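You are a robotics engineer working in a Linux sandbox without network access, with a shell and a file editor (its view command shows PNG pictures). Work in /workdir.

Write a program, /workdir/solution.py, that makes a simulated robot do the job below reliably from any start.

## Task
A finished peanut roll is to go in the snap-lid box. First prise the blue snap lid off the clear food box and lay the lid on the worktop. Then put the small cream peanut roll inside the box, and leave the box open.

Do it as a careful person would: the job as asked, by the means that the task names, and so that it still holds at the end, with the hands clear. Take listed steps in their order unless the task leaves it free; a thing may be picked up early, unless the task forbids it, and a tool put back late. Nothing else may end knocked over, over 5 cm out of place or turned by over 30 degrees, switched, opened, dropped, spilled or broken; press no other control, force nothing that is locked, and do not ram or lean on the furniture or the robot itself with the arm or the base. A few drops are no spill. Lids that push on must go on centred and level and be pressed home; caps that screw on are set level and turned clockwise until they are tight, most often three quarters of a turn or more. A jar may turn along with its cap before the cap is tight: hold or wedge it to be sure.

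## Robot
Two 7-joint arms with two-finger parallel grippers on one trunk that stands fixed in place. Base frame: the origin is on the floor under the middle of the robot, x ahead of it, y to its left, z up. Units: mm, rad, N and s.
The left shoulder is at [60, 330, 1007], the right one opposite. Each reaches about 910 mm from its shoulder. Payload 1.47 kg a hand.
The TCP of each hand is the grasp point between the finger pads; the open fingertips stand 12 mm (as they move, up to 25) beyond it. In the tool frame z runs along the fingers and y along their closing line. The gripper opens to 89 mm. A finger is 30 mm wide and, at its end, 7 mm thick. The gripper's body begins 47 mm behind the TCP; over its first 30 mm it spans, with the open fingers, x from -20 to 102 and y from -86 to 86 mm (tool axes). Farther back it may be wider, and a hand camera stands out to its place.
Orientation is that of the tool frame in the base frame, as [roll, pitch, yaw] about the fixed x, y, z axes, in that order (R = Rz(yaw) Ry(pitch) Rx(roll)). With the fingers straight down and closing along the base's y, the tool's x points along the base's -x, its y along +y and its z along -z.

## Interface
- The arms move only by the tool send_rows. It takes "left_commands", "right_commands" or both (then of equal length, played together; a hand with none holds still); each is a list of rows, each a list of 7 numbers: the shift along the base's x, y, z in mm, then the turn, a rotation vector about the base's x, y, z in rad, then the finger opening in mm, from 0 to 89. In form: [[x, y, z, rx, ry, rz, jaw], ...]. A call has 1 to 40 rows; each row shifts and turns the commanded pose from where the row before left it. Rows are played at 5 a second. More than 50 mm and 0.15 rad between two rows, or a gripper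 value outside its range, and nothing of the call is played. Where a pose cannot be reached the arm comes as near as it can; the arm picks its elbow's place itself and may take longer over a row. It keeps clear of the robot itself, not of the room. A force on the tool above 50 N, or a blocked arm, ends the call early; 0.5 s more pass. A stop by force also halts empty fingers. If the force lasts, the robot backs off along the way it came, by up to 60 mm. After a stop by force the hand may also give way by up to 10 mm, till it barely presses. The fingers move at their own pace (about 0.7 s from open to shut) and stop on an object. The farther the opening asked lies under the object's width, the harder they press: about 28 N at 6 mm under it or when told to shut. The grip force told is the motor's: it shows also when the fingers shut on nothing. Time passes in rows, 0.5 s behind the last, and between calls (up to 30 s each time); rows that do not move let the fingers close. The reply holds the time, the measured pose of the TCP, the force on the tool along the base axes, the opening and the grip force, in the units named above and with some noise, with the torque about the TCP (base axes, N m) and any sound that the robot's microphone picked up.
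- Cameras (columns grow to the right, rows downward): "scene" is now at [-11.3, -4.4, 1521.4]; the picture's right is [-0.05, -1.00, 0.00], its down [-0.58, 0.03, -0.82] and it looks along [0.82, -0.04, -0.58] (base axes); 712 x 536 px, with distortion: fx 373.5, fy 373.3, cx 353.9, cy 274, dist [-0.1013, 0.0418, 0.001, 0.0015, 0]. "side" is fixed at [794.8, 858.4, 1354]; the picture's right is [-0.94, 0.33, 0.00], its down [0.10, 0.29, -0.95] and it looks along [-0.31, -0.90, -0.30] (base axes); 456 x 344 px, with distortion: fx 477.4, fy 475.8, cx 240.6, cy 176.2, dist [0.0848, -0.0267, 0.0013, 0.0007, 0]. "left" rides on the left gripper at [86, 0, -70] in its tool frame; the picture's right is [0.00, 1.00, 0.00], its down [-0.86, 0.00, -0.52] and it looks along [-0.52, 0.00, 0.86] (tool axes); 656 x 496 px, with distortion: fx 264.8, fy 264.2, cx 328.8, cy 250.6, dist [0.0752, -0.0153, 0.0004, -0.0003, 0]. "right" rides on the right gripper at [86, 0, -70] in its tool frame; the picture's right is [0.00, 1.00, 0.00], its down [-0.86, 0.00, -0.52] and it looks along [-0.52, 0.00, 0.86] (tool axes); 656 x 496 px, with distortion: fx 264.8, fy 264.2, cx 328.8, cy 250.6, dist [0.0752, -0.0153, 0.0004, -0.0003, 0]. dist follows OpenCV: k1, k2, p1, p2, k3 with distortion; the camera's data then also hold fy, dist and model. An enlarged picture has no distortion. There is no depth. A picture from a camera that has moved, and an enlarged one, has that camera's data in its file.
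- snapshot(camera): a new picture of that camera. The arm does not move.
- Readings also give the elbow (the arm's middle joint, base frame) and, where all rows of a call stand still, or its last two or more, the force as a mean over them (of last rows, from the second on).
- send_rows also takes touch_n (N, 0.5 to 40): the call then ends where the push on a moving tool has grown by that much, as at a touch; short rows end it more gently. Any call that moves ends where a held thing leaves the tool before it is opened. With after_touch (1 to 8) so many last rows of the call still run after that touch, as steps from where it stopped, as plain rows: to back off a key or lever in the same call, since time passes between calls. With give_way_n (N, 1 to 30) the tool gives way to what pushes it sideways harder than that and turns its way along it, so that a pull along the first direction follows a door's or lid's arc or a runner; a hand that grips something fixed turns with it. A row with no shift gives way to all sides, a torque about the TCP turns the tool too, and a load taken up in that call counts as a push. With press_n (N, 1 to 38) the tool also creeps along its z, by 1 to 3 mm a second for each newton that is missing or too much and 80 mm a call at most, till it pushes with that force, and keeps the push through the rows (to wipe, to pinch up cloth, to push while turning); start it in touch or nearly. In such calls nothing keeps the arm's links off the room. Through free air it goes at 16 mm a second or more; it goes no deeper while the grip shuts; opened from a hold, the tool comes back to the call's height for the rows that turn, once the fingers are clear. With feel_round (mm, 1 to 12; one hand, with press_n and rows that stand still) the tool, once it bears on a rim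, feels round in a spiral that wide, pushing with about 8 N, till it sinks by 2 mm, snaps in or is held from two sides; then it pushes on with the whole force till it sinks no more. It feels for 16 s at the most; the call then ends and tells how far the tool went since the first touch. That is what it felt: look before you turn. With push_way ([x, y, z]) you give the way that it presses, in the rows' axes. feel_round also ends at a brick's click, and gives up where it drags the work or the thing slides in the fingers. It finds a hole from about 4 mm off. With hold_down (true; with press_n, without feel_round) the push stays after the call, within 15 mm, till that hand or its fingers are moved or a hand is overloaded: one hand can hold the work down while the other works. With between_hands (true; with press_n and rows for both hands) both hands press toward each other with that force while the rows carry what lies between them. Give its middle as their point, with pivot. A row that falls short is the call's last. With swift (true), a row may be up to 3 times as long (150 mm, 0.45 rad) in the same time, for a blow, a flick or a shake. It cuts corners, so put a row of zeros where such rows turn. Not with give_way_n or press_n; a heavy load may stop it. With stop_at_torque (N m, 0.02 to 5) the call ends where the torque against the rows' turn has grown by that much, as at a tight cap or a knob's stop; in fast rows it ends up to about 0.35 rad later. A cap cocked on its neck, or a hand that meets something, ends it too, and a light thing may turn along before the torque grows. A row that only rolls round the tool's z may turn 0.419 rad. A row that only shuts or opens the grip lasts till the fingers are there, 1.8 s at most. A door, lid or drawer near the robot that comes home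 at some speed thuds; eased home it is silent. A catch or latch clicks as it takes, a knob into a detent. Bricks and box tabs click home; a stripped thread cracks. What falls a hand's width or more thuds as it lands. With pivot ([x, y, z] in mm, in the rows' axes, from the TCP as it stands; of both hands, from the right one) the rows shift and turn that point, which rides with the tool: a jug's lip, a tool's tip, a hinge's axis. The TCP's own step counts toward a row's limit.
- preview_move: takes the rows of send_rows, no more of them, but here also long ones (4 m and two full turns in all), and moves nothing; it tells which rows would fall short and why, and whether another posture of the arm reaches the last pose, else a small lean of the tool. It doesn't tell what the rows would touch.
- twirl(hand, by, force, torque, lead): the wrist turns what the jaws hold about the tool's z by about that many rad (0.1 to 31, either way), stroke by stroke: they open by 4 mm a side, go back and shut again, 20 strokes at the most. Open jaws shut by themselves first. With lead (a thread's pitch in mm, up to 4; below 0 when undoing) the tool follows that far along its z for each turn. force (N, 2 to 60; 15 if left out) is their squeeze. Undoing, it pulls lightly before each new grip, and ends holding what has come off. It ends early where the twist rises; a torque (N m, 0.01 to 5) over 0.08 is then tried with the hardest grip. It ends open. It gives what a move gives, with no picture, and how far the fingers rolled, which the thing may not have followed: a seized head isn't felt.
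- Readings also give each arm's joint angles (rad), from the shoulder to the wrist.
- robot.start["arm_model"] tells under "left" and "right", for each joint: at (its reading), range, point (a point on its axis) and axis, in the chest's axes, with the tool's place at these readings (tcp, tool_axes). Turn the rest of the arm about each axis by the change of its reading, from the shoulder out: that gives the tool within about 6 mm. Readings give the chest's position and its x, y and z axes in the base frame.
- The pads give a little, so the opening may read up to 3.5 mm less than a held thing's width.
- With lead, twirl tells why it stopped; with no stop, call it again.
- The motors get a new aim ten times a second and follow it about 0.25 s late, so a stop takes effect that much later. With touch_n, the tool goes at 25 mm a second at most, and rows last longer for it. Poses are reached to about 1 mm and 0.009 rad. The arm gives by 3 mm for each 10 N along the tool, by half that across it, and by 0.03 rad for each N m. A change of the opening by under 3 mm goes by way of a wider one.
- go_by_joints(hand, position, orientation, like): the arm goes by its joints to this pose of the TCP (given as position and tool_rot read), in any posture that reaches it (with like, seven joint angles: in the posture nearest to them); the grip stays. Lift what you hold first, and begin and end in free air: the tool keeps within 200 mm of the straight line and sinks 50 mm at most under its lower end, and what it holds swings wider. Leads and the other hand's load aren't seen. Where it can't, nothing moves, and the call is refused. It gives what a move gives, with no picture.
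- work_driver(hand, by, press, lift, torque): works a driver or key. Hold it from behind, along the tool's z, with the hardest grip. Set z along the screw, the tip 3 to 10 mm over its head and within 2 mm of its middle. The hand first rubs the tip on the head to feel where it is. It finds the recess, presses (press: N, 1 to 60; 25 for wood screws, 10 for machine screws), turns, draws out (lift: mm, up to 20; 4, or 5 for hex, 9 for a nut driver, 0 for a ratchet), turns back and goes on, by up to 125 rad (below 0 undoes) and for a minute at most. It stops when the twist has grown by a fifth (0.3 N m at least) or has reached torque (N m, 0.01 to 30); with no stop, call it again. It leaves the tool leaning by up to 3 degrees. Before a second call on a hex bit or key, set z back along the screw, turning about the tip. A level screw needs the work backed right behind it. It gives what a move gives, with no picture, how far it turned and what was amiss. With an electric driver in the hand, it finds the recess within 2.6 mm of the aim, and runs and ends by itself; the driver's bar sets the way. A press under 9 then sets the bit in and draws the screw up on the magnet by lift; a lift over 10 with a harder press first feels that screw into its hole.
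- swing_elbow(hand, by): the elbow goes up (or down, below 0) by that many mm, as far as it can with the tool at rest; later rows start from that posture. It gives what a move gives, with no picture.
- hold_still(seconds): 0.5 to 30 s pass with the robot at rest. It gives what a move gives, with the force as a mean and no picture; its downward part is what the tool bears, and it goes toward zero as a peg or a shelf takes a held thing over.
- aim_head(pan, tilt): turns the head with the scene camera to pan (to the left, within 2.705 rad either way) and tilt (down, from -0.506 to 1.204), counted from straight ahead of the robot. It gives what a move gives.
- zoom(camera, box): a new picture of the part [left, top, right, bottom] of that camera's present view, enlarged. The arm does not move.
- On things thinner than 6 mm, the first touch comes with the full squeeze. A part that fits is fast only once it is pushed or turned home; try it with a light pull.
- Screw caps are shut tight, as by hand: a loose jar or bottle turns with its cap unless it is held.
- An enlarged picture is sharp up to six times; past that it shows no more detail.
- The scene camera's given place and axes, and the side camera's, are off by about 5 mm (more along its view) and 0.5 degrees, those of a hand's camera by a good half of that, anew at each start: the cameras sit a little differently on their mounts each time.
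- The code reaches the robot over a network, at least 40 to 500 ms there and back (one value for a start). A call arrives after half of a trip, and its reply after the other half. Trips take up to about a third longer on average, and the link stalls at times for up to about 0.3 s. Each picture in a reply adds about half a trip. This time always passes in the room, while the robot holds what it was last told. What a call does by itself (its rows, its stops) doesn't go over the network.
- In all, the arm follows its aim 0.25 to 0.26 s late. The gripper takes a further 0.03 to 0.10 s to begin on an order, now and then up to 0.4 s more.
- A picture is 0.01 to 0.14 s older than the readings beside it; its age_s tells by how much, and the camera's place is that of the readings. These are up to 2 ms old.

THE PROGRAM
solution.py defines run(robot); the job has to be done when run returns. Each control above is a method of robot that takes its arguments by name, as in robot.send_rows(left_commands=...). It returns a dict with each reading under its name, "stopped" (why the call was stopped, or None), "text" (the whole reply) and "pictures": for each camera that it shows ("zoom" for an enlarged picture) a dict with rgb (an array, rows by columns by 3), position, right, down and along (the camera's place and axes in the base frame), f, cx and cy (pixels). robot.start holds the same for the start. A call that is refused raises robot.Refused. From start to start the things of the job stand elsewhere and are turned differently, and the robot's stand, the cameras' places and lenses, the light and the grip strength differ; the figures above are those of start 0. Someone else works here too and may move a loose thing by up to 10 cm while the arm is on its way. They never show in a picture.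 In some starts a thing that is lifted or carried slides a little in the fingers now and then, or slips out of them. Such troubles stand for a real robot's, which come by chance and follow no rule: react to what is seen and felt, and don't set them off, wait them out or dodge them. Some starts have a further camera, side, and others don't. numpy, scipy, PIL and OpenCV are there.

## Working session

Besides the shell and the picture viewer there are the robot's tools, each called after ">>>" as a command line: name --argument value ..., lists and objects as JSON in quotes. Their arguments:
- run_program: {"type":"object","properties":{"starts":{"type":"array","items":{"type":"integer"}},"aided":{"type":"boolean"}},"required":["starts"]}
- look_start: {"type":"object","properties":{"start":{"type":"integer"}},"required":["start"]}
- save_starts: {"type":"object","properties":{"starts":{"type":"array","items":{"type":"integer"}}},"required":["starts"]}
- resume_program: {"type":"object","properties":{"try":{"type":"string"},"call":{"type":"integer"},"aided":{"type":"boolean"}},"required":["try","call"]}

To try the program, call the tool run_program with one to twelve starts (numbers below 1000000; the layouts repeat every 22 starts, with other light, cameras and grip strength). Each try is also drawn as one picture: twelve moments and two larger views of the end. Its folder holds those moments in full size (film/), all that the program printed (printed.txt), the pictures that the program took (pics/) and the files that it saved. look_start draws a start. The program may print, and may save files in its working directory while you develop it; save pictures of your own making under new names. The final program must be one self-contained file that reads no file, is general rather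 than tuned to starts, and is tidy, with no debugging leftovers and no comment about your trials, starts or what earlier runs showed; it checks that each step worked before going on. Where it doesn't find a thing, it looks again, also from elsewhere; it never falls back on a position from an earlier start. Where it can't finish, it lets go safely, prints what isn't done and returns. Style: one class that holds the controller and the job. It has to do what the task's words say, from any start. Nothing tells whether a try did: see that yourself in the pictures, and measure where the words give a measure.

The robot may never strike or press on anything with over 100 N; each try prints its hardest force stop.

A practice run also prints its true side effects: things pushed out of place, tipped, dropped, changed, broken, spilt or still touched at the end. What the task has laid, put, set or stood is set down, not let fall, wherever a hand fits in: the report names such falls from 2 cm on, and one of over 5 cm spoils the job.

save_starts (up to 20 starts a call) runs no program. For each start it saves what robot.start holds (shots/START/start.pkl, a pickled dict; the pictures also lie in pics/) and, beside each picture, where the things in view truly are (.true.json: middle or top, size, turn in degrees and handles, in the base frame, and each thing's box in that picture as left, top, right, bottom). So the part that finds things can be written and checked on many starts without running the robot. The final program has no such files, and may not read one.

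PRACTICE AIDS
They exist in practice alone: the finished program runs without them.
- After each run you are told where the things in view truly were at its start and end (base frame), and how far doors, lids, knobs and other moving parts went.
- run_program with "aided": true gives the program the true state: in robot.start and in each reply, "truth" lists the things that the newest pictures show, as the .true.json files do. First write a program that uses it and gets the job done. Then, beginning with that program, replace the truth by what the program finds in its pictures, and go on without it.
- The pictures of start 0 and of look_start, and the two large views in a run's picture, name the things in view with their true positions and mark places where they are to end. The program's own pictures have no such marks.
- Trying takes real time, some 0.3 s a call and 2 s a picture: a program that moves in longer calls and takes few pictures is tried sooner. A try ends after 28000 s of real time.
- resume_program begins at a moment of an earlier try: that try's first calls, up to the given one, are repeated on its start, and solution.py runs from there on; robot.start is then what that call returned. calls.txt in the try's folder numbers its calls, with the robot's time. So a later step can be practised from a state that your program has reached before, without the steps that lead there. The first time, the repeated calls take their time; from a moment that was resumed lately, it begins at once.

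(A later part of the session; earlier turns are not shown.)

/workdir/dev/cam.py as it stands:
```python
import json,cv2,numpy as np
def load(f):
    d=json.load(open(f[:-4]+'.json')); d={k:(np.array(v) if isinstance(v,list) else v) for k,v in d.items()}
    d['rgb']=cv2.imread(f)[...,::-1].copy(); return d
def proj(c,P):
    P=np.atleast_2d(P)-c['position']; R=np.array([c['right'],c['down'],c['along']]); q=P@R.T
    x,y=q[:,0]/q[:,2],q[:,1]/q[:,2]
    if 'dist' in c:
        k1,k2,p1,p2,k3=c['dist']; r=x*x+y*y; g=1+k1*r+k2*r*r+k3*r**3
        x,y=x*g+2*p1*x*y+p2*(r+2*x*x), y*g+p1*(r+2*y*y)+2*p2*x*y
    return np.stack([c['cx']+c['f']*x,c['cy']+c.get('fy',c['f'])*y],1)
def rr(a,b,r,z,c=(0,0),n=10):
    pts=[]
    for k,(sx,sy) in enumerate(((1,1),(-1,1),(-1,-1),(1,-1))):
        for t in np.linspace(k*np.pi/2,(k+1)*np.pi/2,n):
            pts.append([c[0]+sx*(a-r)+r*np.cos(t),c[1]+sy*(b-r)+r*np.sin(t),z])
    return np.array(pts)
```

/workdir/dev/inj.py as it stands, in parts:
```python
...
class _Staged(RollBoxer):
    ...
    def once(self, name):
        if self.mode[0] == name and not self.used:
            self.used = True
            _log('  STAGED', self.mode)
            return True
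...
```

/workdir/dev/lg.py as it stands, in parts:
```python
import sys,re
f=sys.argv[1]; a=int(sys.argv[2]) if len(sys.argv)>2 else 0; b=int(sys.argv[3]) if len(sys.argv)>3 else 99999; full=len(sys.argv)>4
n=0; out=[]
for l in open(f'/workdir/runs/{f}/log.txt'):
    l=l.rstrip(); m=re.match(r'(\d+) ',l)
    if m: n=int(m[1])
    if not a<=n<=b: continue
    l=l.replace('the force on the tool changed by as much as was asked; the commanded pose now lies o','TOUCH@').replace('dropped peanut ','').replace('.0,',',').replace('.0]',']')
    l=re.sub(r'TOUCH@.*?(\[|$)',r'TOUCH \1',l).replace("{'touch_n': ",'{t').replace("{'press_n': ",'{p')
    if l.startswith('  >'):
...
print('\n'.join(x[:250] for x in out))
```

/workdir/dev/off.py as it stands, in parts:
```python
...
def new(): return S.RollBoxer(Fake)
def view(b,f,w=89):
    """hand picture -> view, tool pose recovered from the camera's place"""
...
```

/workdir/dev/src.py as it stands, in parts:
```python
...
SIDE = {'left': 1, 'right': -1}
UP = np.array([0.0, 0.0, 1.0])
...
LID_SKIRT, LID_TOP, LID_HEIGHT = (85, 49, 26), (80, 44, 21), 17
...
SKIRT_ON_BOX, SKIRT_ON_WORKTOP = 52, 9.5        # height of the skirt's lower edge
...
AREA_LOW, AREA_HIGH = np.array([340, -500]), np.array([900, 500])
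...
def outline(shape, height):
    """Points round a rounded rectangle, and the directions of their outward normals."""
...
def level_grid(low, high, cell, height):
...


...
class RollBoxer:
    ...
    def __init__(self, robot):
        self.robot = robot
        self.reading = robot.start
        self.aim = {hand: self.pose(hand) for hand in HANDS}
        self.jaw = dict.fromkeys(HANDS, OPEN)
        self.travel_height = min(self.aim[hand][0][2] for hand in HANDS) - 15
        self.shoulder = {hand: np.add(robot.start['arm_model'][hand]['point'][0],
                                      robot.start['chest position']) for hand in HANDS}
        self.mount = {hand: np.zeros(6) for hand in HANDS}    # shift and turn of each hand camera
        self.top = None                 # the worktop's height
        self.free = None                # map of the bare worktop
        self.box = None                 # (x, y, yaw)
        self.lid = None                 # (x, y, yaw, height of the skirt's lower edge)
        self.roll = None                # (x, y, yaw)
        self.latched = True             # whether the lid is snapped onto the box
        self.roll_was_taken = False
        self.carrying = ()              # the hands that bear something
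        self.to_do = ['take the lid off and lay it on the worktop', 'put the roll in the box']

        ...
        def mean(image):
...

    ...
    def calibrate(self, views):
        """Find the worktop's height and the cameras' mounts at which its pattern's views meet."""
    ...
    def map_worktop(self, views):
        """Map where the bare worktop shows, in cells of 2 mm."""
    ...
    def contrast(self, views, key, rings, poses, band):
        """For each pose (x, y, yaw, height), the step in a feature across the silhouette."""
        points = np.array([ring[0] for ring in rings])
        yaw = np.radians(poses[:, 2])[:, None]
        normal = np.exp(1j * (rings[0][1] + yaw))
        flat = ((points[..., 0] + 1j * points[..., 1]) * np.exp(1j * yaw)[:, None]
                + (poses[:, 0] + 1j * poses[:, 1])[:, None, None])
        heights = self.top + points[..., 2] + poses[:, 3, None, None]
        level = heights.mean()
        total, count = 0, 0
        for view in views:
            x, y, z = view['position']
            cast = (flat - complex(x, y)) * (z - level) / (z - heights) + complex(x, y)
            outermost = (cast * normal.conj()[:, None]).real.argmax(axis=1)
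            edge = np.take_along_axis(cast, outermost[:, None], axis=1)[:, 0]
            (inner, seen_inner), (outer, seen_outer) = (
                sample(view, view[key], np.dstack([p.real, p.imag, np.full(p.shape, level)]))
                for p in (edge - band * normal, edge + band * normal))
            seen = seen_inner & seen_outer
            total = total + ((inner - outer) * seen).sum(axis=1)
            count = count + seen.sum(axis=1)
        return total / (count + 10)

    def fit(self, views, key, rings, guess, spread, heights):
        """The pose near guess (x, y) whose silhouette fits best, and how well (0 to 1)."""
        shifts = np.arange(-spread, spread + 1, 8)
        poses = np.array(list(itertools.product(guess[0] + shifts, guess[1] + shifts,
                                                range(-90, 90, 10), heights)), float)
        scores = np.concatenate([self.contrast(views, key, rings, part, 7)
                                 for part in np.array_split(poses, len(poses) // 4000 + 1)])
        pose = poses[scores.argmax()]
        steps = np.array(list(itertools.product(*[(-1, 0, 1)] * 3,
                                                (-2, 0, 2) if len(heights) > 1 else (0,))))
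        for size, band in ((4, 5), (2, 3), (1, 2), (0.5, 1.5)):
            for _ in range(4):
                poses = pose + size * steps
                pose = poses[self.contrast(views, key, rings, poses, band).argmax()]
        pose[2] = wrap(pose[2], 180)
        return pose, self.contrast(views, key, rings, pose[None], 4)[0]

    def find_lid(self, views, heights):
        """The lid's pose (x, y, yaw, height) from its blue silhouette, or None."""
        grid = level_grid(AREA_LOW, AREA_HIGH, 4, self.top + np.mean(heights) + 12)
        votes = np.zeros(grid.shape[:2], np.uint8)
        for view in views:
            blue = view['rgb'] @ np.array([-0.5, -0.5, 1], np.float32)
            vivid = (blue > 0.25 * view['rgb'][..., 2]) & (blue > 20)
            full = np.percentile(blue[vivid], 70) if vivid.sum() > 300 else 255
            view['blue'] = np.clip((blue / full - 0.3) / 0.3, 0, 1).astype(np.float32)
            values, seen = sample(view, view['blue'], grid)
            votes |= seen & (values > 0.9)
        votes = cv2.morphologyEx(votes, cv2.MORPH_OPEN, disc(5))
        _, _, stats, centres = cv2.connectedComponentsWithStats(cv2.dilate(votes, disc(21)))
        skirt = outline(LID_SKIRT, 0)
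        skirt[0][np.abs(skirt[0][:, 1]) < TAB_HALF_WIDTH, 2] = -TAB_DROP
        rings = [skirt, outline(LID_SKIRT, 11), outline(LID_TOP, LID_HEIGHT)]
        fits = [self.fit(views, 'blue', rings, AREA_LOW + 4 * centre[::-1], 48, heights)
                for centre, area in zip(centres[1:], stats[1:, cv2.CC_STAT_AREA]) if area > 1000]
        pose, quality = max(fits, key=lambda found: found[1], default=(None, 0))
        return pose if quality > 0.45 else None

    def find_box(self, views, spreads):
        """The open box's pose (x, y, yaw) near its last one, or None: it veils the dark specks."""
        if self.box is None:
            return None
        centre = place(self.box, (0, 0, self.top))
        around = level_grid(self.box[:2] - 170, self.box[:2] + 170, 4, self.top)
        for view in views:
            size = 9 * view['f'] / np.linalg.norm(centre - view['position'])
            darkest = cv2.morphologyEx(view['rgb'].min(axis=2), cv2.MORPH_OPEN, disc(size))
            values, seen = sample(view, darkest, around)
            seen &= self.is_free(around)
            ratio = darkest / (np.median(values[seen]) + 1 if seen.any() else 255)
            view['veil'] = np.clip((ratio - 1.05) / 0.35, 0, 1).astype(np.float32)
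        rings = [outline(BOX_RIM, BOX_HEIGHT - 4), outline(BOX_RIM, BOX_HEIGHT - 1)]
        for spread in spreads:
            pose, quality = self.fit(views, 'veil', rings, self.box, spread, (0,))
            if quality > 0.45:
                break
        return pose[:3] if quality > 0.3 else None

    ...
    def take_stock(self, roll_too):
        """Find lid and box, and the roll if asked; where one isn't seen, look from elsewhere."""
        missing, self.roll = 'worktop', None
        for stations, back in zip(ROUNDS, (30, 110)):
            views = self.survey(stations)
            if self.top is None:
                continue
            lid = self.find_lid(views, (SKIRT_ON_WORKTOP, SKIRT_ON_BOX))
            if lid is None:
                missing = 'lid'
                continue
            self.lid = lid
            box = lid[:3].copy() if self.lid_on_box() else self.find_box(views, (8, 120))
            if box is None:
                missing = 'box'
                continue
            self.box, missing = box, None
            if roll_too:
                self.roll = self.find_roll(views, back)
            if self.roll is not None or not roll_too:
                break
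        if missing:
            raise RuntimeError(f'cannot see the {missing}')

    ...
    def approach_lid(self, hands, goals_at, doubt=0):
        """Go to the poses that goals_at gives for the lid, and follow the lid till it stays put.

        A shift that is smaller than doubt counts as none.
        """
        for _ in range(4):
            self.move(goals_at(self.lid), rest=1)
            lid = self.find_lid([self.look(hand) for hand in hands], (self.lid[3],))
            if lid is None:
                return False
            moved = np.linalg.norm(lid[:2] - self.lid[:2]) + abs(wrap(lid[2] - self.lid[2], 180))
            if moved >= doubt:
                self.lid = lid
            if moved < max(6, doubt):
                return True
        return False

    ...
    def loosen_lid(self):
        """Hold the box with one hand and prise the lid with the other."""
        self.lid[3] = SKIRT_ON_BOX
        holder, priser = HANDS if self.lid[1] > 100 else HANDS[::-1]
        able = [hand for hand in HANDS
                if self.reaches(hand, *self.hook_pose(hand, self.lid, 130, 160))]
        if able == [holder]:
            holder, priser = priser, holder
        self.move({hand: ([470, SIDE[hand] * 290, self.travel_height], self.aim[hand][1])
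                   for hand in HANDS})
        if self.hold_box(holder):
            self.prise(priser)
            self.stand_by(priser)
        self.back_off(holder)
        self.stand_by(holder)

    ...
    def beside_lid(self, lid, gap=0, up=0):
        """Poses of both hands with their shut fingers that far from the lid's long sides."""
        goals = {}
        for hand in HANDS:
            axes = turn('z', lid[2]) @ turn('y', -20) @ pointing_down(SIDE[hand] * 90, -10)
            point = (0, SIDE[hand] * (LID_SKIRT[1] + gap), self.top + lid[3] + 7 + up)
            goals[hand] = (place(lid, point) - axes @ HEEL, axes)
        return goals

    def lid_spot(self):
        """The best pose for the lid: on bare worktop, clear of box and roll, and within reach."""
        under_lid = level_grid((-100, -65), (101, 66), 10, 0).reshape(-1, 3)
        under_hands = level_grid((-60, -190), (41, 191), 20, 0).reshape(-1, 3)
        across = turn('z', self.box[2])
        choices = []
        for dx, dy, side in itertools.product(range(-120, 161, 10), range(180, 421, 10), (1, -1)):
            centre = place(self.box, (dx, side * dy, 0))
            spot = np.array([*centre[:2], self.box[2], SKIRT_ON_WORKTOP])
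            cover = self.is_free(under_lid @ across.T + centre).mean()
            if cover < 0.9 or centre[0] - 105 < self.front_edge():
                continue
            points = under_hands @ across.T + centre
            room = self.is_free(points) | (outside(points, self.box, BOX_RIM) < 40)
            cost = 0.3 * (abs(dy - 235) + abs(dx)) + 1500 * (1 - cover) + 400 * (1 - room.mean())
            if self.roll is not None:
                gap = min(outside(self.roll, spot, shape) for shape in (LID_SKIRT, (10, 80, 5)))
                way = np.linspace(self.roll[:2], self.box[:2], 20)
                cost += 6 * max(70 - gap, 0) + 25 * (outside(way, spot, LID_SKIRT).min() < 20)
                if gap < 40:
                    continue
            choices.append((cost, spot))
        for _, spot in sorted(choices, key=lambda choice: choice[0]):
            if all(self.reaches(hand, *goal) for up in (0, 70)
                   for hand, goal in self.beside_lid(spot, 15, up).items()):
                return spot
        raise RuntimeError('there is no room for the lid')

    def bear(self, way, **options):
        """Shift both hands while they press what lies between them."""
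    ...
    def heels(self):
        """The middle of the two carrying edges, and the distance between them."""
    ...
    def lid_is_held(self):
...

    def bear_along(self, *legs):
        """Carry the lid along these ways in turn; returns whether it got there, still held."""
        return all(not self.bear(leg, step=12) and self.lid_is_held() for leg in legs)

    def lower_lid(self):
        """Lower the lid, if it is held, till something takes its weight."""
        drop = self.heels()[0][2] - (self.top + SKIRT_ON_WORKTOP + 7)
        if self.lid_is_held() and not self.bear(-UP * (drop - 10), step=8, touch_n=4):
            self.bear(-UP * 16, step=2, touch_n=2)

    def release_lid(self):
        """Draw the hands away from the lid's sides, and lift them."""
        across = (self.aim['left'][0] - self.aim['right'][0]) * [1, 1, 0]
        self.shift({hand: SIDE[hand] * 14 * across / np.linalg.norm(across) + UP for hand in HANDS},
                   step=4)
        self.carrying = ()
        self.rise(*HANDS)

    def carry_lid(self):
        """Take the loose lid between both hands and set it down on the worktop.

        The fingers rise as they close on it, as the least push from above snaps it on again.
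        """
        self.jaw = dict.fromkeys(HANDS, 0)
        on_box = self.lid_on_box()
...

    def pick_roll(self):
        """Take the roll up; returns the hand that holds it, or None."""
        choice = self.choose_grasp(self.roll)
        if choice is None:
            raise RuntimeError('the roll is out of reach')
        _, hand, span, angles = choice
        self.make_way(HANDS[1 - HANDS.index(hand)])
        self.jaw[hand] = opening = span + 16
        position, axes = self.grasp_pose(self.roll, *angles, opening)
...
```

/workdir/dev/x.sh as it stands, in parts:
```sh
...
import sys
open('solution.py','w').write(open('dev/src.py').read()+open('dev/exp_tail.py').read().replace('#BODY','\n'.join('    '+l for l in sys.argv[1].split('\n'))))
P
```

```bash
cd /workdir; cp dev/src.py dev/src_e.py; python3 - <<'E'
s=open('dev/src.py').read()
def r(a,b):
    global s
    assert s.count(a)==1,a
    s=s.replace(a,b)
r("""        self.lid = None                 # (x, y, yaw, height of the skirt's lower edge)
""","""        self.lid = None                 # (x, y, yaw, height of the skirt, slopes along and across)
""")
r('''For each pose (x, y, yaw, height), the step in a feature across the silhouette.''','''For each pose (x, y, yaw, height, slopes), the step in a feature at the silhouette.''')
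r("""        heights = self.top + points[..., 2] + poses[:, 3, None, None]
""","""        heights = (self.top + points[..., 2] + poses[:, 3, None, None]
                   + np.einsum('pk,rnk->prn', poses[:, 4:], points[..., :2]))
""")
a=s.index("    def fit(self"); b=s.index("    def find_lid(self")
s=s[:a]+'''    def refine(self, views, key, rings, pose, strides):
        """The best fitting pose near this one, and how well it fits (0 to 1)."""
        steps = np.array(list(itertools.product(*[(-stride, 0, stride) if stride else (0,)
                                                  for stride in strides])))
        for size, band in ((4, 5), (2, 3), (1, 2), (0.5, 1.5)):
            for _ in range(4):
                poses = pose + size * steps
                pose = poses[self.contrast(views, key, rings, poses, band).argmax()]
        if abs(pose[2]) > 90:
            pose = pose * (1, 1, 1, 1, -1, -1) - (0, 0, math.copysign(180, pose[2]), 0, 0, 0)
        return pose, self.contrast(views, key, rings, pose[None], 4)[0]

    def fit(self, views, key, rings, guess, spread, rests):
        """The best fitting pose near guess (x, y), in one of the rests (height, slopes)."""
        shifts = np.arange(-spread, spread + 1, 8)
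        poses = np.array([(x, y, yaw, *rest) for x, y, yaw, rest in itertools.product(
            guess[0] + shifts, guess[1] + shifts, range(-90, 90, 10), rests)], float)
        scores = np.concatenate([self.contrast(views, key, rings, part, 7)
                                 for part in np.array_split(poses, len(poses) // 4000 + 1)])
        return self.refine(views, key, rings, poses[scores.argmax()],
                           (1, 1, 1, 2 * (len(rests) > 1), 0, 0))

'''+s[b:]
r('''    def find_lid(self, views, heights):
        """The lid's pose (x, y, yaw, height) from its blue silhouette, or None."""
        grid = level_grid(AREA_LOW, AREA_HIGH, 4, self.top + np.mean(heights) + 12)
''','''    def find_lid(self, views, rests):
        """The lid's pose from its blue silhouette, or None; perched on the rim, it may slope."""
        grid = level_grid(AREA_LOW, AREA_HIGH, 4, self.top + np.mean(rests, axis=0)[0] + 12)
''')
r("""48, heights)
""","""48, rests)
""")
r("""        return pose if quality > 0.45 else None

    def find_box""","""        if fits and len(rests) > 1 and pose[3] > SKIRT_ON_BOX + 5:
            pose, quality = self.refine(views, 'blue', rings, pose, (1, 1, 1, 2, 0.01, 0.02))
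        return pose if quality > 0.45 else None

    def find_box""")
r("self.box, spread, (0,))","self.box, spread, [(0, 0, 0)])")
r("self.find_lid(views, (SKIRT_ON_WORKTOP, SKIRT_ON_BOX))","self.find_lid(views, [(SKIRT_ON_WORKTOP, 0, 0), (SKIRT_ON_BOX, 0, 0)])")
r("for hand in hands], (self.lid[3],))","for hand in hands], [self.lid[3:]])")
r("""        self.lid[3] = SKIRT_ON_BOX
""","""        self.lid[3:] = SKIRT_ON_BOX, 0, 0
""")
r("""            point = (0, SIDE[hand] * (LID_SKIRT[1] + gap), self.top + lid[3] + 7 + up)
""","""            skirt = self.top + lid[3] + lid[5] * SIDE[hand] * LID_SKIRT[1]
            point = (0, SIDE[hand] * (LID_SKIRT[1] + gap), skirt + 7 + up)
""")
r("self.box[2], SKIRT_ON_WORKTOP])","self.box[2], SKIRT_ON_WORKTOP, 0, 0])")
r("""self.bear(leg, step=12) and""","""self.bear(leg, step=12, rest=3) and""")
a=s.index("    def lower_lid(self"); b=s.index("    def release_lid(self")
s=s[:a]+'''    def lower_lid(self):
        """Lower the lid, while it is held, till something takes its weight.

        A change of the squeeze feels like a touch, so one above the worktop has to be met twice.
        """
        def height():
            return self.heels()[0][2] - (self.top + SKIRT_ON_WORKTOP + 7)

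        touched_at = math.inf
        for _ in range(6):
            if not self.lid_is_held():
                return
            if height() < 12 or not self.bear(-UP * (height() - 10), step=8, touch_n=4):
                self.bear(-UP * 16, step=2, touch_n=2)
            if height() < 5.5 or abs(height() - touched_at) < 3:
                return
            touched_at = height()
            self.bear(5 * UP, step=2, rest=4)

'''+s[b:]
open('dev/src.py','w').write(s)
E
cd dev; cat > t16.py <<'E'
from off import *
np.set_printoptions(suppress=True,precision=2)
P='/workdir/runs/030_start3003/pics/'
b=new(); b.travel_height=1128
def vs(ns,w=89): return [view(b,glob.glob(P+f'{n:03d}_*.png')[0],w) for n in ns]
V=vs([7,8,10,11,14,15]); b.calibrate(V); b.map_worktop(V); print(b.top)
skirt = S.outline(S.LID_SKIRT, 0); skirt[0][np.abs(skirt[0][:, 1]) < S.TAB_HALF_WIDTH, 2] = -S.TAB_DROP
rings = [skirt, S.outline(S.LID_SKIRT, 11), S.outline(S.LID_TOP, S.LID_HEIGHT)]
for ns,cl in (([7,8,10,11,14,15],None),([61,62,64,65,68,69],[78,79]),([96,97,100,101,103,104],None),([155,156,158,159,161,162],[170,171]),([179,180,182,183,185,186],[195,196])):
    V=vs(ns); t=time.time(); lid=b.find_lid(V,[(9.5,0,0),(52,0,0)]); print(ns,lid,round(time.time()-t,1))
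    print('   free',*b.refine(V,'blue',rings,lid,(1,1,1,2,.01,.02)))
    if cl:
        W=vs(cl,0); l2=b.find_lid(W,[lid[3:]]); print('   close',l2, *b.refine(W,'blue',rings,lid,(1,1,1,0,0,0)))
        print('   close free',*b.refine(W,'blue',rings,lid,(1,1,1,2,.01,.02)))
        print('   all free',*b.refine(W+V,'blue',rings,lid,(1,1,1,2,.01,.02)))
E
python3 t16.py
```

```text
870.3296993801972
[7, 8, 10, 11, 14, 15] [600.89 -53.37  -0.5   53.     0.     0.  ] 0.9
   free [601.39 -52.87   0.    53.    -0.01  -0.01] 0.8524264300311053
[61, 62, 64, 65, 68, 69] [602.23 -53.75   0.5   54.     0.     0.  ] 1.2
   free [602.23 -53.75   0.5   54.    -0.01   0.  ] 0.8429102522603581
   close [602.01 -54.25   0.    54.     0.     0.  ] [601.73 -54.25   0.    54.     0.     0.  ] 0.687554931640625
   close free [602.23 -52.25   0.5   54.    -0.01   0.03] 0.6907483269186581
   all free [602.23 -53.75   0.5   54.    -0.01   0.  ] 0.840310781279956
[96, 97, 100, 101, 103, 104] [604.96 -55.24  -1.    64.    -0.01   0.03] 2.8
   free [604.96 -55.24  -1.    64.    -0.01   0.03] 0.8372131586074829
[155, 156, 158, 159, 161, 162] [607.4  -58.95   1.    64.    -0.01   0.03] 2.8
   free [607.4  -58.95   1.    64.    -0.01   0.03] 0.8192214068244486
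   close [603.57 -58.98  -1.    64.    -0.01   0.03] [603.4  -58.95  -1.    64.    -0.01   0.03] 0.5640231541224888
   close free [606.9  -60.95  -1.    60.    -0.01   0.09] 0.6485912068684896
   all free [607.9  -59.45   0.    65.     0.01   0.02] 0.744160388764881
[179, 180, 182, 183, 185, 186] [608.11 -79.44   2.    65.     0.01   0.04] 2.9
   free [608.11 -79.44   2.    64.     0.01   0.07] 0.7877087651466836
   close [608.83 -80.38   1.5   65.     0.01   0.04] [610.11 -80.44   2.5   65.     0.01   0.04] 0.48426722137021344
   close free [609.11 -77.44  -2.    57.    -0.05   0.25] 0.6660418192545573
   all free [608.11 -79.44   2.    64.     0.01   0.07] 0.7611322904887953
```

```bash
cd /workdir; python3 - <<'E'
s=open('dev/inj.py').read()
s=s.replace("    def pick_roll(self):","""    def bear_along(self, *legs):
        if len(legs) == 2 and self.once('perch'):
            super().bear_along(np.array(self.mode[1], float))
            return False
        return super().bear_along(*legs)
    def pick_roll(self):""")
s=s.replace("self.lid[3] = SKIRT_ON_BOX","self.lid[3:] = SKIRT_ON_BOX, 0, 0")
open('dev/inj.py','w').write(s)
E
cat > /tmp/modes.py <<'E'
_MODES={(600,-177):('perch',(0,7,0)), (600,-51):('perch',(0,-14,0)), (650,47):('perch',(8,0,0)), (600,-113):('perch',(0,24,0)),
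(600,-85):('perch',(-14,-6,0)), (600,-171):('perch',(10,18,0)), (600,-178):('perch',(0,35,0)), (594,0):('perch',(3,-4,0)),
(592,-50):('perch',(0,-55,0)), (600,-134):('fake_loose',)}
E
cat dev/src.py dev/tail.py dev/inj.py /tmp/modes.py > solution.py; python3 -m py_compile solution.py && echo ok
```

```text
ok
```

>>> run_program --starts '[0,1,2,3,4,5,6,7,8,9]' --aided true

```text
start 0: the program ran to its end; ended at 349 s after 220 calls; force stops 0; side effects: none; picture: runs/036_start0/film.png
truly, at the start (base frame, mm): food box middle [600.0, -177.0, 900.0], turned 0.0 degrees; frying cupboard worktop top [758.0, -280.0, 870.0], turned -90.0 degrees; dropped peanut roll middle [511.0, 70.0, 875.0], turned 111.0 degrees; lid middle [600.0, -177.0, 929.0], turned 0.0 degrees; kitchen scale tare button middle [512.0, 445.0, 929.0], slid to -0.0 (shut 0.0, open 2.0)
truly, at the end (base frame, mm): food box middle [605.0, -179.0, 900.0], turned 0.0 degrees; frying cupboard worktop top [758.0, -280.0, 870.0], turned -90.0 degrees; dropped peanut roll middle [511.0, 70.0, 875.0], turned 111.0 degrees; lid middle [606.0, -171.0, 938.0], turned -1.0 degrees; colander middle [850.0, -300.0, 932.0], turned 0.0 degrees; kitchen roll middle [958.0, 93.0, 985.0], turned 0.0 degrees; fryer basket middle [692.0, -640.0, 1023.0], turned -90.0 degrees
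truly, parts that move: kitchen scale tare button slides from 0 (shut) to 2 (open) mm: -0 at the start, -0 to -0 on the way, -0 at the end; deep fryer heat dial turns from 270 (shut) to 0 (open) degrees: 270 at the start, 270 to 270 on the way, 270 at the end; left frying cupboard door turns from 0 (shut) to 108 (open) degrees: 0 at the start, 0 to 0 on the way, 0 at the end
Not done: take the lid off and lay it on the worktop, put the roll in the box (the lid cannot be carried).

start 1: the program ran to its end; ended at 439 s after 275 calls; force stops 0; side effects: none; picture: runs/036_start1/film.png
truly, at the start (base frame, mm): food box middle [600.0, -51.0, 900.0], turned 0.0 degrees; frying cupboard worktop top [758.0, -230.0, 870.0], turned -90.0 degrees; dropped peanut roll middle [625.0, 198.0, 875.0], turned 150.0 degrees; lid middle [600.0, -51.0, 929.0], turned 0.0 degrees; kitchen scale tare button middle [512.0, 495.0, 929.0], slid to -0.0 (shut 0.0, open 2.0)
truly, at the end (base frame, mm): food box middle [603.0, -52.0, 900.0], turned -1.0 degrees; frying cupboard worktop top [758.0, -230.0, 870.0], turned -90.0 degrees; dropped peanut roll middle [625.0, 198.0, 875.0], turned 150.0 degrees; lid middle [593.0, -134.0, 908.0], turned -4.0 degrees; colander middle [850.0, -250.0, 932.0], turned 0.0 degrees; fryer basket middle [692.0, -590.0, 1023.0], turned -90.0 degrees; deep fryer middle [758.0, -590.0, 970.0], turned -90.0 degrees
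truly, parts that move: kitchen scale tare button slides from 0 (shut) to 2 (open) mm: -0 at the start, -0 to -0 on the way, -0 at the end; deep fryer heat dial turns from 270 (shut) to 0 (open) degrees: 270 at the start, 270 to 270 on the way, 270 at the end; left frying cupboard door turns from 0 (shut) to 108 (open) degrees: 0 at the start, 0 to 0 on the way, 0 at the end
Not done: take the lid off and lay it on the worktop, put the roll in the box (the lid cannot be carried).

start 2: the program ran to its end; ended at 280 s after 192 calls; force stops 0; side effects: none; picture: runs/036_start2/film.png
truly, at the start (base frame, mm): food box middle [650.0, 47.0, 900.0], turned 0.0 degrees; frying cupboard worktop top [808.0, -230.0, 870.0], turned -90.0 degrees; dropped peanut roll middle [702.0, 324.0, 875.0], turned 2.0 degrees; lid middle [650.0, 47.0, 929.0], turned 0.0 degrees; kitchen scale tare button middle [562.0, 495.0, 929.0], slid to -0.0 (shut 0.0, open 2.0)
truly, at the end (base frame, mm): food box middle [653.0, 43.0, 900.0], turned 1.0 degrees; frying cupboard worktop top [808.0, -230.0, 870.0], turned -90.0 degrees; dropped peanut roll middle [651.0, 38.0, 879.0], turned -87.0 degrees; lid middle [628.0, -138.0, 888.0], turned 1.0 degrees; deep fryer heat dial middle [641.0, -655.0, 960.0], turned to 270.0 degrees (shut 270.0, open 0.0)
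truly, parts that move: kitchen scale tare button slides from 0 (shut) to 2 (open) mm: -0 at the start, -0 to -0 on the way, -0 at the end; deep fryer heat dial turns from 270 (shut) to 0 (open) degrees: 270 at the start, 270 to 270 on the way, 270 at the end; left frying cupboard door turns from 0 (shut) to 108 (open) degrees: 0 at the start, 0 to 0 on the way, 0 at the end; top sink unit drawer slides from 0 (shut) to 475 (open) mm: 0 at the start, 0 to 0 on the way, 0 at the end
Done: the lid lies on the worktop and the roll is in the open box.

start 3: the program ran to its end; ended at 300 s after 219 calls; force stops 0; side effects: none; picture: runs/036_start3/film.png
truly, at the start (base frame, mm): food box middle [600.0, -113.0, 900.0], turned 0.0 degrees; frying cupboard worktop top [758.0, -230.0, 870.0], turned -90.0 degrees; dropped peanut roll middle [506.0, 199.0, 875.0], turned -82.0 degrees; lid middle [600.0, -113.0, 929.0], turned 0.0 degrees
truly, at the end (base frame, mm): food box middle [602.0, -112.0, 900.0], turned 0.0 degrees; frying cupboard worktop top [758.0, -230.0, 870.0], turned -90.0 degrees; dropped peanut roll middle [506.0, 199.0, 875.0], turned -82.0 degrees; lid middle [603.0, -87.0, 934.0], turned -2.0 degrees; colander middle [850.0, -250.0, 932.0], turned 0.0 degrees
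truly, parts that move: kitchen scale tare button slides from 0 (shut) to 2 (open) mm: -0 at the start, -0 to -0 on the way, -0 at the end; left frying cupboard door turns from 0 (shut) to 108 (open) degrees: 0 at the start, 0 to 0 on the way, 0 at the end; deep fryer heat dial turns from 270 (shut) to 0 (open) degrees: 270 at the start, 270 to 270 on the way, 270 at the end
Not done: take the lid off and lay it on the worktop, put the roll in the box (the lid cannot be carried).

start 4: the program ran to its end; ended at 175 s after 123 calls; force stops 0; side effects: none; picture: runs/036_start4/film.png
truly, at the start (base frame, mm): food box middle [600.0, -85.0, 900.0], turned 0.0 degrees; frying cupboard worktop top [758.0, -280.0, 870.0], turned -90.0 degrees; dropped peanut roll middle [658.0, 183.0, 875.0], turned -89.0 degrees; lid middle [600.0, -85.0, 929.0], turned 0.0 degrees; kitchen scale tare button middle [512.0, 445.0, 929.0], slid to -0.0 (shut 0.0, open 2.0)
truly, at the end (base frame, mm): food box middle [603.0, -81.0, 900.0], turned 0.0 degrees; frying cupboard worktop top [758.0, -280.0, 870.0], turned -90.0 degrees; dropped peanut roll middle [658.0, 183.0, 875.0], turned -89.0 degrees; lid middle [618.0, -300.0, 888.0], turned 7.0 degrees; kitchen scale tare button middle [512.0, 445.0, 929.0], slid to -0.0 (shut 0.0, open 2.0); colander middle [850.0, -300.0, 932.0], turned 0.0 degrees
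truly, parts that move: kitchen scale tare button slides from 0 (shut) to 2 (open) mm: -0 at the start, -0 to -0 on the way, -0 at the end; left frying cupboard door turns from 0 (shut) to 108 (open) degrees: 0 at the start, 0 to 0 on the way, 0 at the end; deep fryer heat dial turns from 270 (shut) to 0 (open) degrees: 270 at the start, 270 to 270 on the way, 270 at the end
Not done: put the roll in the box (cannot see the roll).

start 5: the program ran to its end; ended at 266 s after 162 calls; force stops 0; side effects: none; picture: runs/036_start5/film.png
truly, at the start (base frame, mm): food box middle [600.0, -171.0, 900.0], turned 0.0 degrees; frying cupboard worktop top [758.0, -330.0, 870.0], turned -90.0 degrees; dropped peanut roll middle [657.0, 137.0, 875.0], turned -65.0 degrees; lid middle [600.0, -171.0, 929.0], turned 0.0 degrees; kitchen scale tare button middle [512.0, 395.0, 929.0], slid to -0.0 (shut 0.0, open 2.0)
truly, at the end (base frame, mm): food box middle [602.0, -169.0, 900.0], turned 1.0 degrees; frying cupboard worktop top [758.0, -330.0, 870.0], turned -90.0 degrees; dropped peanut roll middle [611.0, -172.0, 879.0], turned -88.0 degrees; kitchen scale tare button middle [512.0, 395.0, 929.0], slid to -0.0 (shut 0.0, open 2.0); kitchen scale middle [598.0, 450.0, 919.0], turned -90.0 degrees; lid middle [580.0, 16.0, 888.0], turned 2.0 degrees; colander middle [850.0, -350.0, 932.0], turned 0.0 degrees; mint green bowl middle [598.0, 710.0, 944.0], turned 0.0 degrees
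truly, parts that move: kitchen scale tare button slides from 0 (shut) to 2 (open) mm: -0 at the start, -0 to -0 on the way, -0 at the end; left frying cupboard door turns from 0 (shut) to 108 (open) degrees: 0 at the start, 0 to 0 on the way, 0 at the end
Done: the lid lies on the worktop and the roll is in the open box.

start 6: the program ran to its end; ended at 151 s after 96 calls; force stops 0; side effects: none; picture: runs/036_start6/film.png
truly, at the start (base frame, mm): food box middle [600.0, -178.0, 900.0], turned 0.0 degrees; frying cupboard worktop top [758.0, -230.0, 870.0], turned -90.0 degrees; dropped peanut roll middle [602.0, -3.0, 875.0], turned 55.0 degrees; lid middle [600.0, -178.0, 929.0], turned 0.0 degrees
truly, at the end (base frame, mm): food box middle [605.0, -181.0, 900.0], turned 0.0 degrees; frying cupboard worktop top [758.0, -230.0, 870.0], turned -90.0 degrees; dropped peanut roll middle [602.0, -3.0, 875.0], turned 55.0 degrees; kitchen scale tare button middle [512.0, 495.0, 929.0], slid to -0.0 (shut 0.0, open 2.0); kitchen scale middle [598.0, 550.0, 919.0], turned -90.0 degrees; lid middle [608.0, -113.0, 911.0], turned -2.0 degrees; fryer basket middle [692.0, -590.0, 1023.0], turned -90.0 degrees; deep fryer heat dial middle [591.0, -655.0, 960.0], turned to 270.0 degrees (shut 270.0, open 0.0); deep fryer middle [758.0, -590.0, 970.0], turned -90.0 degrees; colander middle [850.0, -250.0, 932.0], turned 0.0 degrees; lid middle [908.0, 510.0, 1029.0], turned -90.0 degrees; flour jar middle [908.0, 510.0, 971.0], turned -90.0 degrees
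truly, parts that move: kitchen scale tare button slides from 0 (shut) to 2 (open) mm: -0 at the start, -0 to -0 on the way, -0 at the end; deep fryer heat dial turns from 270 (shut) to 0 (open) degrees: 270 at the start, 270 to 270 on the way, 270 at the end
Not done: take the lid off and lay it on the worktop, put the roll in the box (cannot see the lid).

start 7: the program ran to its end; ended at 246 s after 155 calls; force stops 0; side effects: none; picture: runs/036_start7/film.png
truly, at the start (base frame, mm): food box middle [594.0, 0.0, 900.0], turned 0.0 degrees; frying cupboard worktop top [808.0, -230.0, 870.0], turned -90.0 degrees; dropped peanut roll middle [594.0, 327.0, 875.0], turned 104.0 degrees; lid middle [594.0, 0.0, 929.0], turned 0.0 degrees; kitchen scale tare button middle [562.0, 495.0, 929.0], slid to -0.0 (shut 0.0, open 2.0)
truly, at the end (base frame, mm): food box middle [595.0, 1.0, 900.0], turned 0.0 degrees; frying cupboard worktop top [808.0, -230.0, 870.0], turned -90.0 degrees; dropped peanut roll middle [597.0, -2.0, 879.0], turned 91.0 degrees; lid middle [624.0, -282.0, 888.0], turned 0.0 degrees; deep fryer heat dial middle [641.0, -655.0, 960.0], turned to 270.0 degrees (shut 270.0, open 0.0)
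truly, parts that move: kitchen scale tare button slides from 0 (shut) to 2 (open) mm: -0 at the start, -0 to -0 on the way, -0 at the end; deep fryer heat dial turns from 270 (shut) to 0 (open) degrees: 270 at the start, 270 to 270 on the way, 270 at the end; left frying cupboard door turns from 0 (shut) to 108 (open) degrees: 0 at the start, 0 to 0 on the way, 0 at the end; top sink unit drawer slides from 0 (shut) to 475 (open) mm: 0 at the start, 0 to 0 on the way, 0 at the end
Done: the lid lies on the worktop and the roll is in the open box.

start 8: the program ran to its end; ended at 140 s after 92 calls; force stops 0; side effects: none; picture: runs/036_start8/film.png
truly, at the start (base frame, mm): food box middle [592.0, -50.0, 900.0], turned 0.0 degrees; frying cupboard worktop top [808.0, -280.0, 870.0], turned -90.0 degrees; dropped peanut roll middle [553.0, 290.0, 875.0], turned -99.0 degrees; lid middle [592.0, -50.0, 929.0], turned 0.0 degrees; kitchen scale tare button middle [562.0, 445.0, 929.0], slid to -0.0 (shut 0.0, open 2.0)
truly, at the end (base frame, mm): food box middle [594.0, -51.0, 900.0], turned 0.0 degrees; frying cupboard worktop top [808.0, -280.0, 870.0], turned -90.0 degrees; dropped peanut roll middle [553.0, 290.0, 875.0], turned -99.0 degrees; kitchen scale tare button middle [562.0, 445.0, 929.0], slid to -0.0 (shut 0.0, open 2.0); kitchen scale middle [648.0, 500.0, 919.0], turned -90.0 degrees; lid middle [597.0, -113.0, 912.0], turned 2.0 degrees; fryer basket middle [742.0, -640.0, 1023.0], turned -90.0 degrees; colander middle [900.0, -300.0, 932.0], turned 0.0 degrees; deep fryer middle [808.0, -640.0, 970.0], turned -90.0 degrees; lid middle [958.0, 460.0, 1029.0], turned -90.0 degrees; kitchen roll middle [950.0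, 220.0, 985.0], turned 0.0 degrees; flour jar middle [958.0, 460.0, 971.0], turned -90.0 degrees
truly, parts that move: kitchen scale tare button slides from 0 (shut) to 2 (open) mm: -0 at the start, -0 to -0 on the way, -0 at the end; left frying cupboard door turns from 0 (shut) to 108 (open) degrees: 0 at the start, 0 to 0 on the way, 0 at the end
Not done: take the lid off and lay it on the worktop, put the roll in the box (cannot see the lid).

start 9: the program ran to its end; ended at 318 s after 171 calls; force stops 0; side effects: none; picture: runs/036_start9/film.png
truly, at the start (base frame, mm): food box middle [600.0, -134.0, 900.0], turned 0.0 degrees; frying cupboard worktop top [758.0, -230.0, 870.0], turned -90.0 degrees; dropped peanut roll middle [546.0, 146.0, 875.0], turned -54.0 degrees; lid middle [600.0, -134.0, 929.0], turned 0.0 degrees
truly, at the end (base frame, mm): food box middle [610.0, -137.0, 900.0], turned -1.0 degrees; frying cupboard worktop top [758.0, -230.0, 870.0], turned -90.0 degrees; dropped peanut roll middle [611.0, -142.0, 879.0], turned -91.0 degrees; kitchen scale tare button middle [512.0, 495.0, 929.0], slid to -0.0 (shut 0.0, open 2.0); kitchen scale middle [598.0, 550.0, 919.0], turned -90.0 degrees; lid middle [699.0, 90.0, 888.0], turned -1.0 degrees; colander middle [850.0, -250.0, 932.0], turned 0.0 degrees
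truly, parts that move: kitchen scale tare button slides from 0 (shut) to 2 (open) mm: -0 at the start, -0 to -0 on the way, -0 at the end; deep fryer heat dial turns from 270 (shut) to 0 (open) degrees: 270 at the start, 270 to 270 on the way, 270 at the end; left frying cupboard door turns from 0 (shut) to 108 (open) degrees: 0 at the start, 0 to 0 on the way, 0 at the end
Done: the lid lies on the worktop and the roll is in the open box.
```

```bash
cd /workdir; python3 dev/lg.py 036_start4 62 130 1 | cut -c1-200 | grep -v '^fit' | cut -c1-190 | head -90
```

```text
63 send 98.1 l [592.4, 24.9, 1080.8] F[0, 0, 0] w0.1/22.9 r [593.5, -191.5, 1080.8] F[0, 0.7, 0.1] w0.1/22.2
64 send 99.5 l [592.8, 5.5, 991] F[0, 1.4, 0.8] w0.1/22.9 r [592.7, -173.5, 990.4] F[-0.4, 0.9, 0.7] w0.1/22.5
< find_lid [599.3, -85.4, -0.5, 54, 0, 0]
< lid_spot [597.4, -305.4, -0.5, 9.5, 0, 0]
67 send 103.2 l [593, -2.7, 948.1] F[0.6, -0.1, 0.2] w0.1/22.6 r [591.5, -166.6, 947.5] F[-0.5, -0.6, 0.2] w0.1/23.1 {t3}
68 send 105.8 l [593, -17.4, 951.4] F[-0.4, -0.3, 0] w0.1/22.0 r [591.5, -152.7, 951.9] F[0.3, -0.2, 0.1] w0.1/22.1 {t2} stopped in row 10 (left hand): TOUCH 
69 send 107.3 l [593.9, -17.8, 951.6] F[-0.2, 6.3, -0.5] w0.1/21.7 r [592.6, -152.5, 953.1] F[0.8, -5.9, -0.3] w0.1/22.4 {p6}
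    T 69 lid [602, -85, 931] 0.0 0
70 send 108.9 l [594.6, -17.8, 971.6] F[0.12, 5.74, 0.07] w0.1/21.8 r [592.1, -152.7, 972.8] F[0.04, -5.52, 0.22] w0.1/22.6 {p6}
    T 70 lid [602, -85, 951] -1.0 0
STAGED ('perch', (-14, -6, 0))
71 send 110.5 l [580.3, -23.5, 971.7] F[0.18, 6.4, -0.45] w0.1/22.6 r [578.6, -158.2, 973.3] F[-0.43, -6.78, -0.28] w0.1/21.6 {p6}
    T 71 lid [588, -91, 951] -1.0 1
72 send 111.7 l [580.4, -24, 963.1] F[0.6, 1.1, -0.4] w0.1/22.2 r [578.6, -159.1, 963.6] F[0.3, -0.8, 0.2] w0.1/21.7 {p6, 'touch_n': 4} stopped in row 3 (left hand): TOUCH 
    T 72 food box [602, -85, 900] -1.0 0
    T 72 lid [588, -92, 944] 0.0 6
73 send 113.7 l [582.1, -23.4, 967.1] F[0.23, 5.55, -0.21] w0.1/22.1 r [579.5, -157.8, 968.6] F[-0.24, -5.6, -0.24] w0.1/21.8 {p6}
    T 73 lid [589, -91, 948] -1.0 6
74 send 114.8 l [582.4, -23.4, 961.4] F[-0.4, 1, -0.5] w0.1/22.9 r [579.7, -158.3, 961.9] F[0.3, -0.9, -0.2] w0.1/22.0 {p6, 'touch_n': 4} stopped in row 2 (left hand): TOUCH 
    T 74 food box [603, -85, 900] 0.0 0
    T 74 lid [590, -91, 942] -1.0 6
75 send 116.2 l [582.6, -9.5, 962.4] F[-0.4, -0.5, -0.1] w0.1/22.9 r [578.3, -172.3, 963] F[0.4, 0, 0.6] w0.1/22.3
    T 75 lid [589, -91, 940] -2.0 11
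76 send 117.1 l [582.2, -9.6, 1019.1] F[1.2, 0.2, -0.3] w0.1/22.3 r [578.5, -173, 1020.2] F[-0.1, -0.9, -1] w0.1/22.4
< carry_lid None
77 send 119.8 l [499.9, 300.8, 1152.9] F[0.7, -0.4, -0.5] w88.7/0.1 r [500, -299.2, 1152.6] F[-0.2, 0.5, 0.6] w88.9/0.1
80 send 121.7 l [559.7, 230.6, 1151.7] F[0.5, -0.7, -0.3] w88.7/0.0 r [559.6, -229.1, 1152.2] F[0.3, 0.2, 0.1] w88.9/0.1
83 send 123.9 l [519.7, 120.8, 1152.9] F[0.7, 0.3, -0.7] w88.7/0.1 r [519.5, -120.2, 1153.2] F[0.6, -0.6, 0.7] w88.9/0.1
< find_lid [589, -88.4, 0.5, 64, 0.1, 0]
edge 460
< pale_spots [[480, 244, 875], [657, 181, 875], [573, -10, 875], [638, -24, 875], [479, -134, 875], [503, -54, 875]]
86 send 130.5 r [469.7, -330.1, 1154] F[0, 0.6, 0.4] w88.9/0.2
87 send 132.3 l [449.7, 209.8, 1151.8] F[-0.7, 0.4, -0.5] w88.7/0.1
  > measure_roll
< measure_roll None
90 send 133.6 r [469.7, -330.3, 1153.9] F[0.14, -0.07, -0.2] w88.9/0.1
91 send 135.2 l [602.8, 153, 1152.3] F[-0.5, -0.2, 0.2] w88.7/0.1
  > measure_roll
< measure_roll [657.8, 182.6, -90]
< find_roll [657.8, 182.6, -90]
  > carry_lid
94 send 138.0 l [581.4, 21.3, 1092.2] F[1, 0.5, 0.4] w0.0/22.6 r [581.9, -196.8, 1089.5] F[0.1, 0.1, 0.1] w0.0/22.8
95 send 139.5 l [581.3, 2.9, 1001] F[-0.1, 0.6, 0.8] w0.0/22.8 r [582, -178.8, 999.6] F[0.1, 0.5, 0.6] w0.0/22.5
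< find_lid [590.2, -83.2, 5, 64, 0.1, 0]
98 send 141.0 l [575.7, 7.6, 1002.5] F[-0.2, -0.6, 0.1] w0.0/22.1 r [591, -174, 1000] F[0.6, -0.1, 0.1] w0.0/22.8
< find_lid [589.9, -81.8, 5, 64, 0.1, 0]
< lid_spot [609.1, -301, 5, 9.5, 0, 0]
101 send 144.6 l [576.2, 1.3, 958.7] F[-0.6, -0.3, 0] w0.0/22.7 r [589.7, -164.4, 957] F[-0.6, 0.1, -0.4] w0.0/22.5 {t3}
102 send 145.6 l [575.4, -0.3, 959] F[-0.3, 0.5, 0.6] w0.0/22.6 r [589.5, -164.4, 956.9] F[-0.3, 0.5, -0.5] w0.0/22.8
103 send 148.2 l [577.4, -13.9, 962.2] F[-0.2, 0.5, 0.1] w0.0/22.8 r [588.4, -149, 960] F[-0.2, -0.8, 0.4] w0.0/23.0 {t2} stopped in row 10 (left hand): TOUCH 
    T 103 food box [603, -81, 900] 0.0 0
    T 103 lid [588, -81, 938] 1.0 8
104 send 149.8 l [578.7, -14.7, 964] F[-1.5, 5.9, 0.3] w0.0/22.2 r [588.5, -148.7, 961.4] F[0.6, -7.2, -0.5] w0.0/21.9 {p6}
    T 104 lid [588, -81, 940] 0.0 8
105 send 151.2 l [578.3, -14.4, 973.7] F[-0.67, 6.16, 0.07] w0.0/22.5 r [588.1, -149, 971.4] F[0.68, -6.03, 0.17] w0.0/22.4 {p6}
    T 105 lid [588, -81, 949] 0.0 8
106 send 154.3 l [588.7, -125.3, 974.5] F[-0.85, 4.17, -0.05] w0.0/22.7 r [598, -259.6, 971.2] F[0.77, -4.57, 0.04] w0.0/22.2 {p6}
    T 106 lid [598, -192, 950] 0.0 8
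107 send 157.7 l [596.5, -235.6, 974.2] F[0.03, 0.24, 0.14] w0.0/22.6 r [607.2, -364.3, 971.6] F[0.14, -0.46, 0.03] w0.0/22.4 {p6}
    T 107 lid [618, -300, 888] 7.0 0
108 send 158.8 l [595.8, -239.6, 964.5] F[0.9, 0.3, 0.1] w0.0/22.2 r [606, -356.9, 957.7] F[0.1, 0.3, 0.3] w0.0/22.9 {p6, 'touch_n': 4}
109 send 159.8 l [595, -240.7, 961.3] F[0.1, -0.7, 0.7] w0.0/22.8 r [606.2, -352.1, 954] F[0, 0.5, 0] w0.0/23.0 {p6, 'touch_n': 2}
110 send 160.6 l [594, -240.9, 962.8] F[-0.8, -0.1, -0.1] w0.0/23.2 r [605.4, -349.7, 956] F[0, 0, 0.7] w0.0/23.1 {p6}
111 send 161.3 l [594.1, -240.8, 962.6] F[0.5, 0, 0.5] w0.0/22.4 r [605.8, -347.3, 965.6] F[-0.5, 0.2, 0.1] w0.0/22.0 {p6}
112 send 162.7 l [593.1, -227.5, 963.8] F[-1.1, 0.6, 0.1] w0.0/22.3 r [607, -361.4, 967.1] F[0.1, 0.3, 0.7] w0.0/23.0
113 send 163.8 l [590.9, -225.4, 1011.1] F[1.1, -0.3, -0.3] w0.0/23.1 r [606.8, -360.8, 1020.8] F[0.1, 1.4, 0.2] w0.0/22.7
< carry_lid None
114 send 167.7 l [500.2, 299.2, 1152.4] F[0.1, -0.3, -0.5] w88.7/0.0 r [499.8, -299.8, 1153.6] F[0.1, 0.5, 0.6] w88.6/0.0
117 send 169.6 l [560.5, 229, 1151.9] F[-0.1, 0.1, -0.4] w88.7/0.0 r [559.3, -229.8, 1153.4] F[-0.1, -0.1, -0.2] w88.6/0.1
120 send 171.8 l [519.7, 118.9, 1151.5] F[0.3, 0.8, 0.9] w88.7/0.1 r [519.2, -119.8, 1153.8] F[0.4, 0.2, -0.3] w88.6/0.1
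< find_lid [617, -299.1, 6.5, 10.5, 0, 0]
edge 460
< find_box [600.9, -80.8, 0]
  > let_go
123 send 174.6 l [519.9, 119, 1151.5] F[0.08, -0.05, -0.24] w88.7/0.1 r [519.2, -119.9, 1153.8] F[0.05, 0.07, 0.05] w88.6/0.1
< let_go None
```

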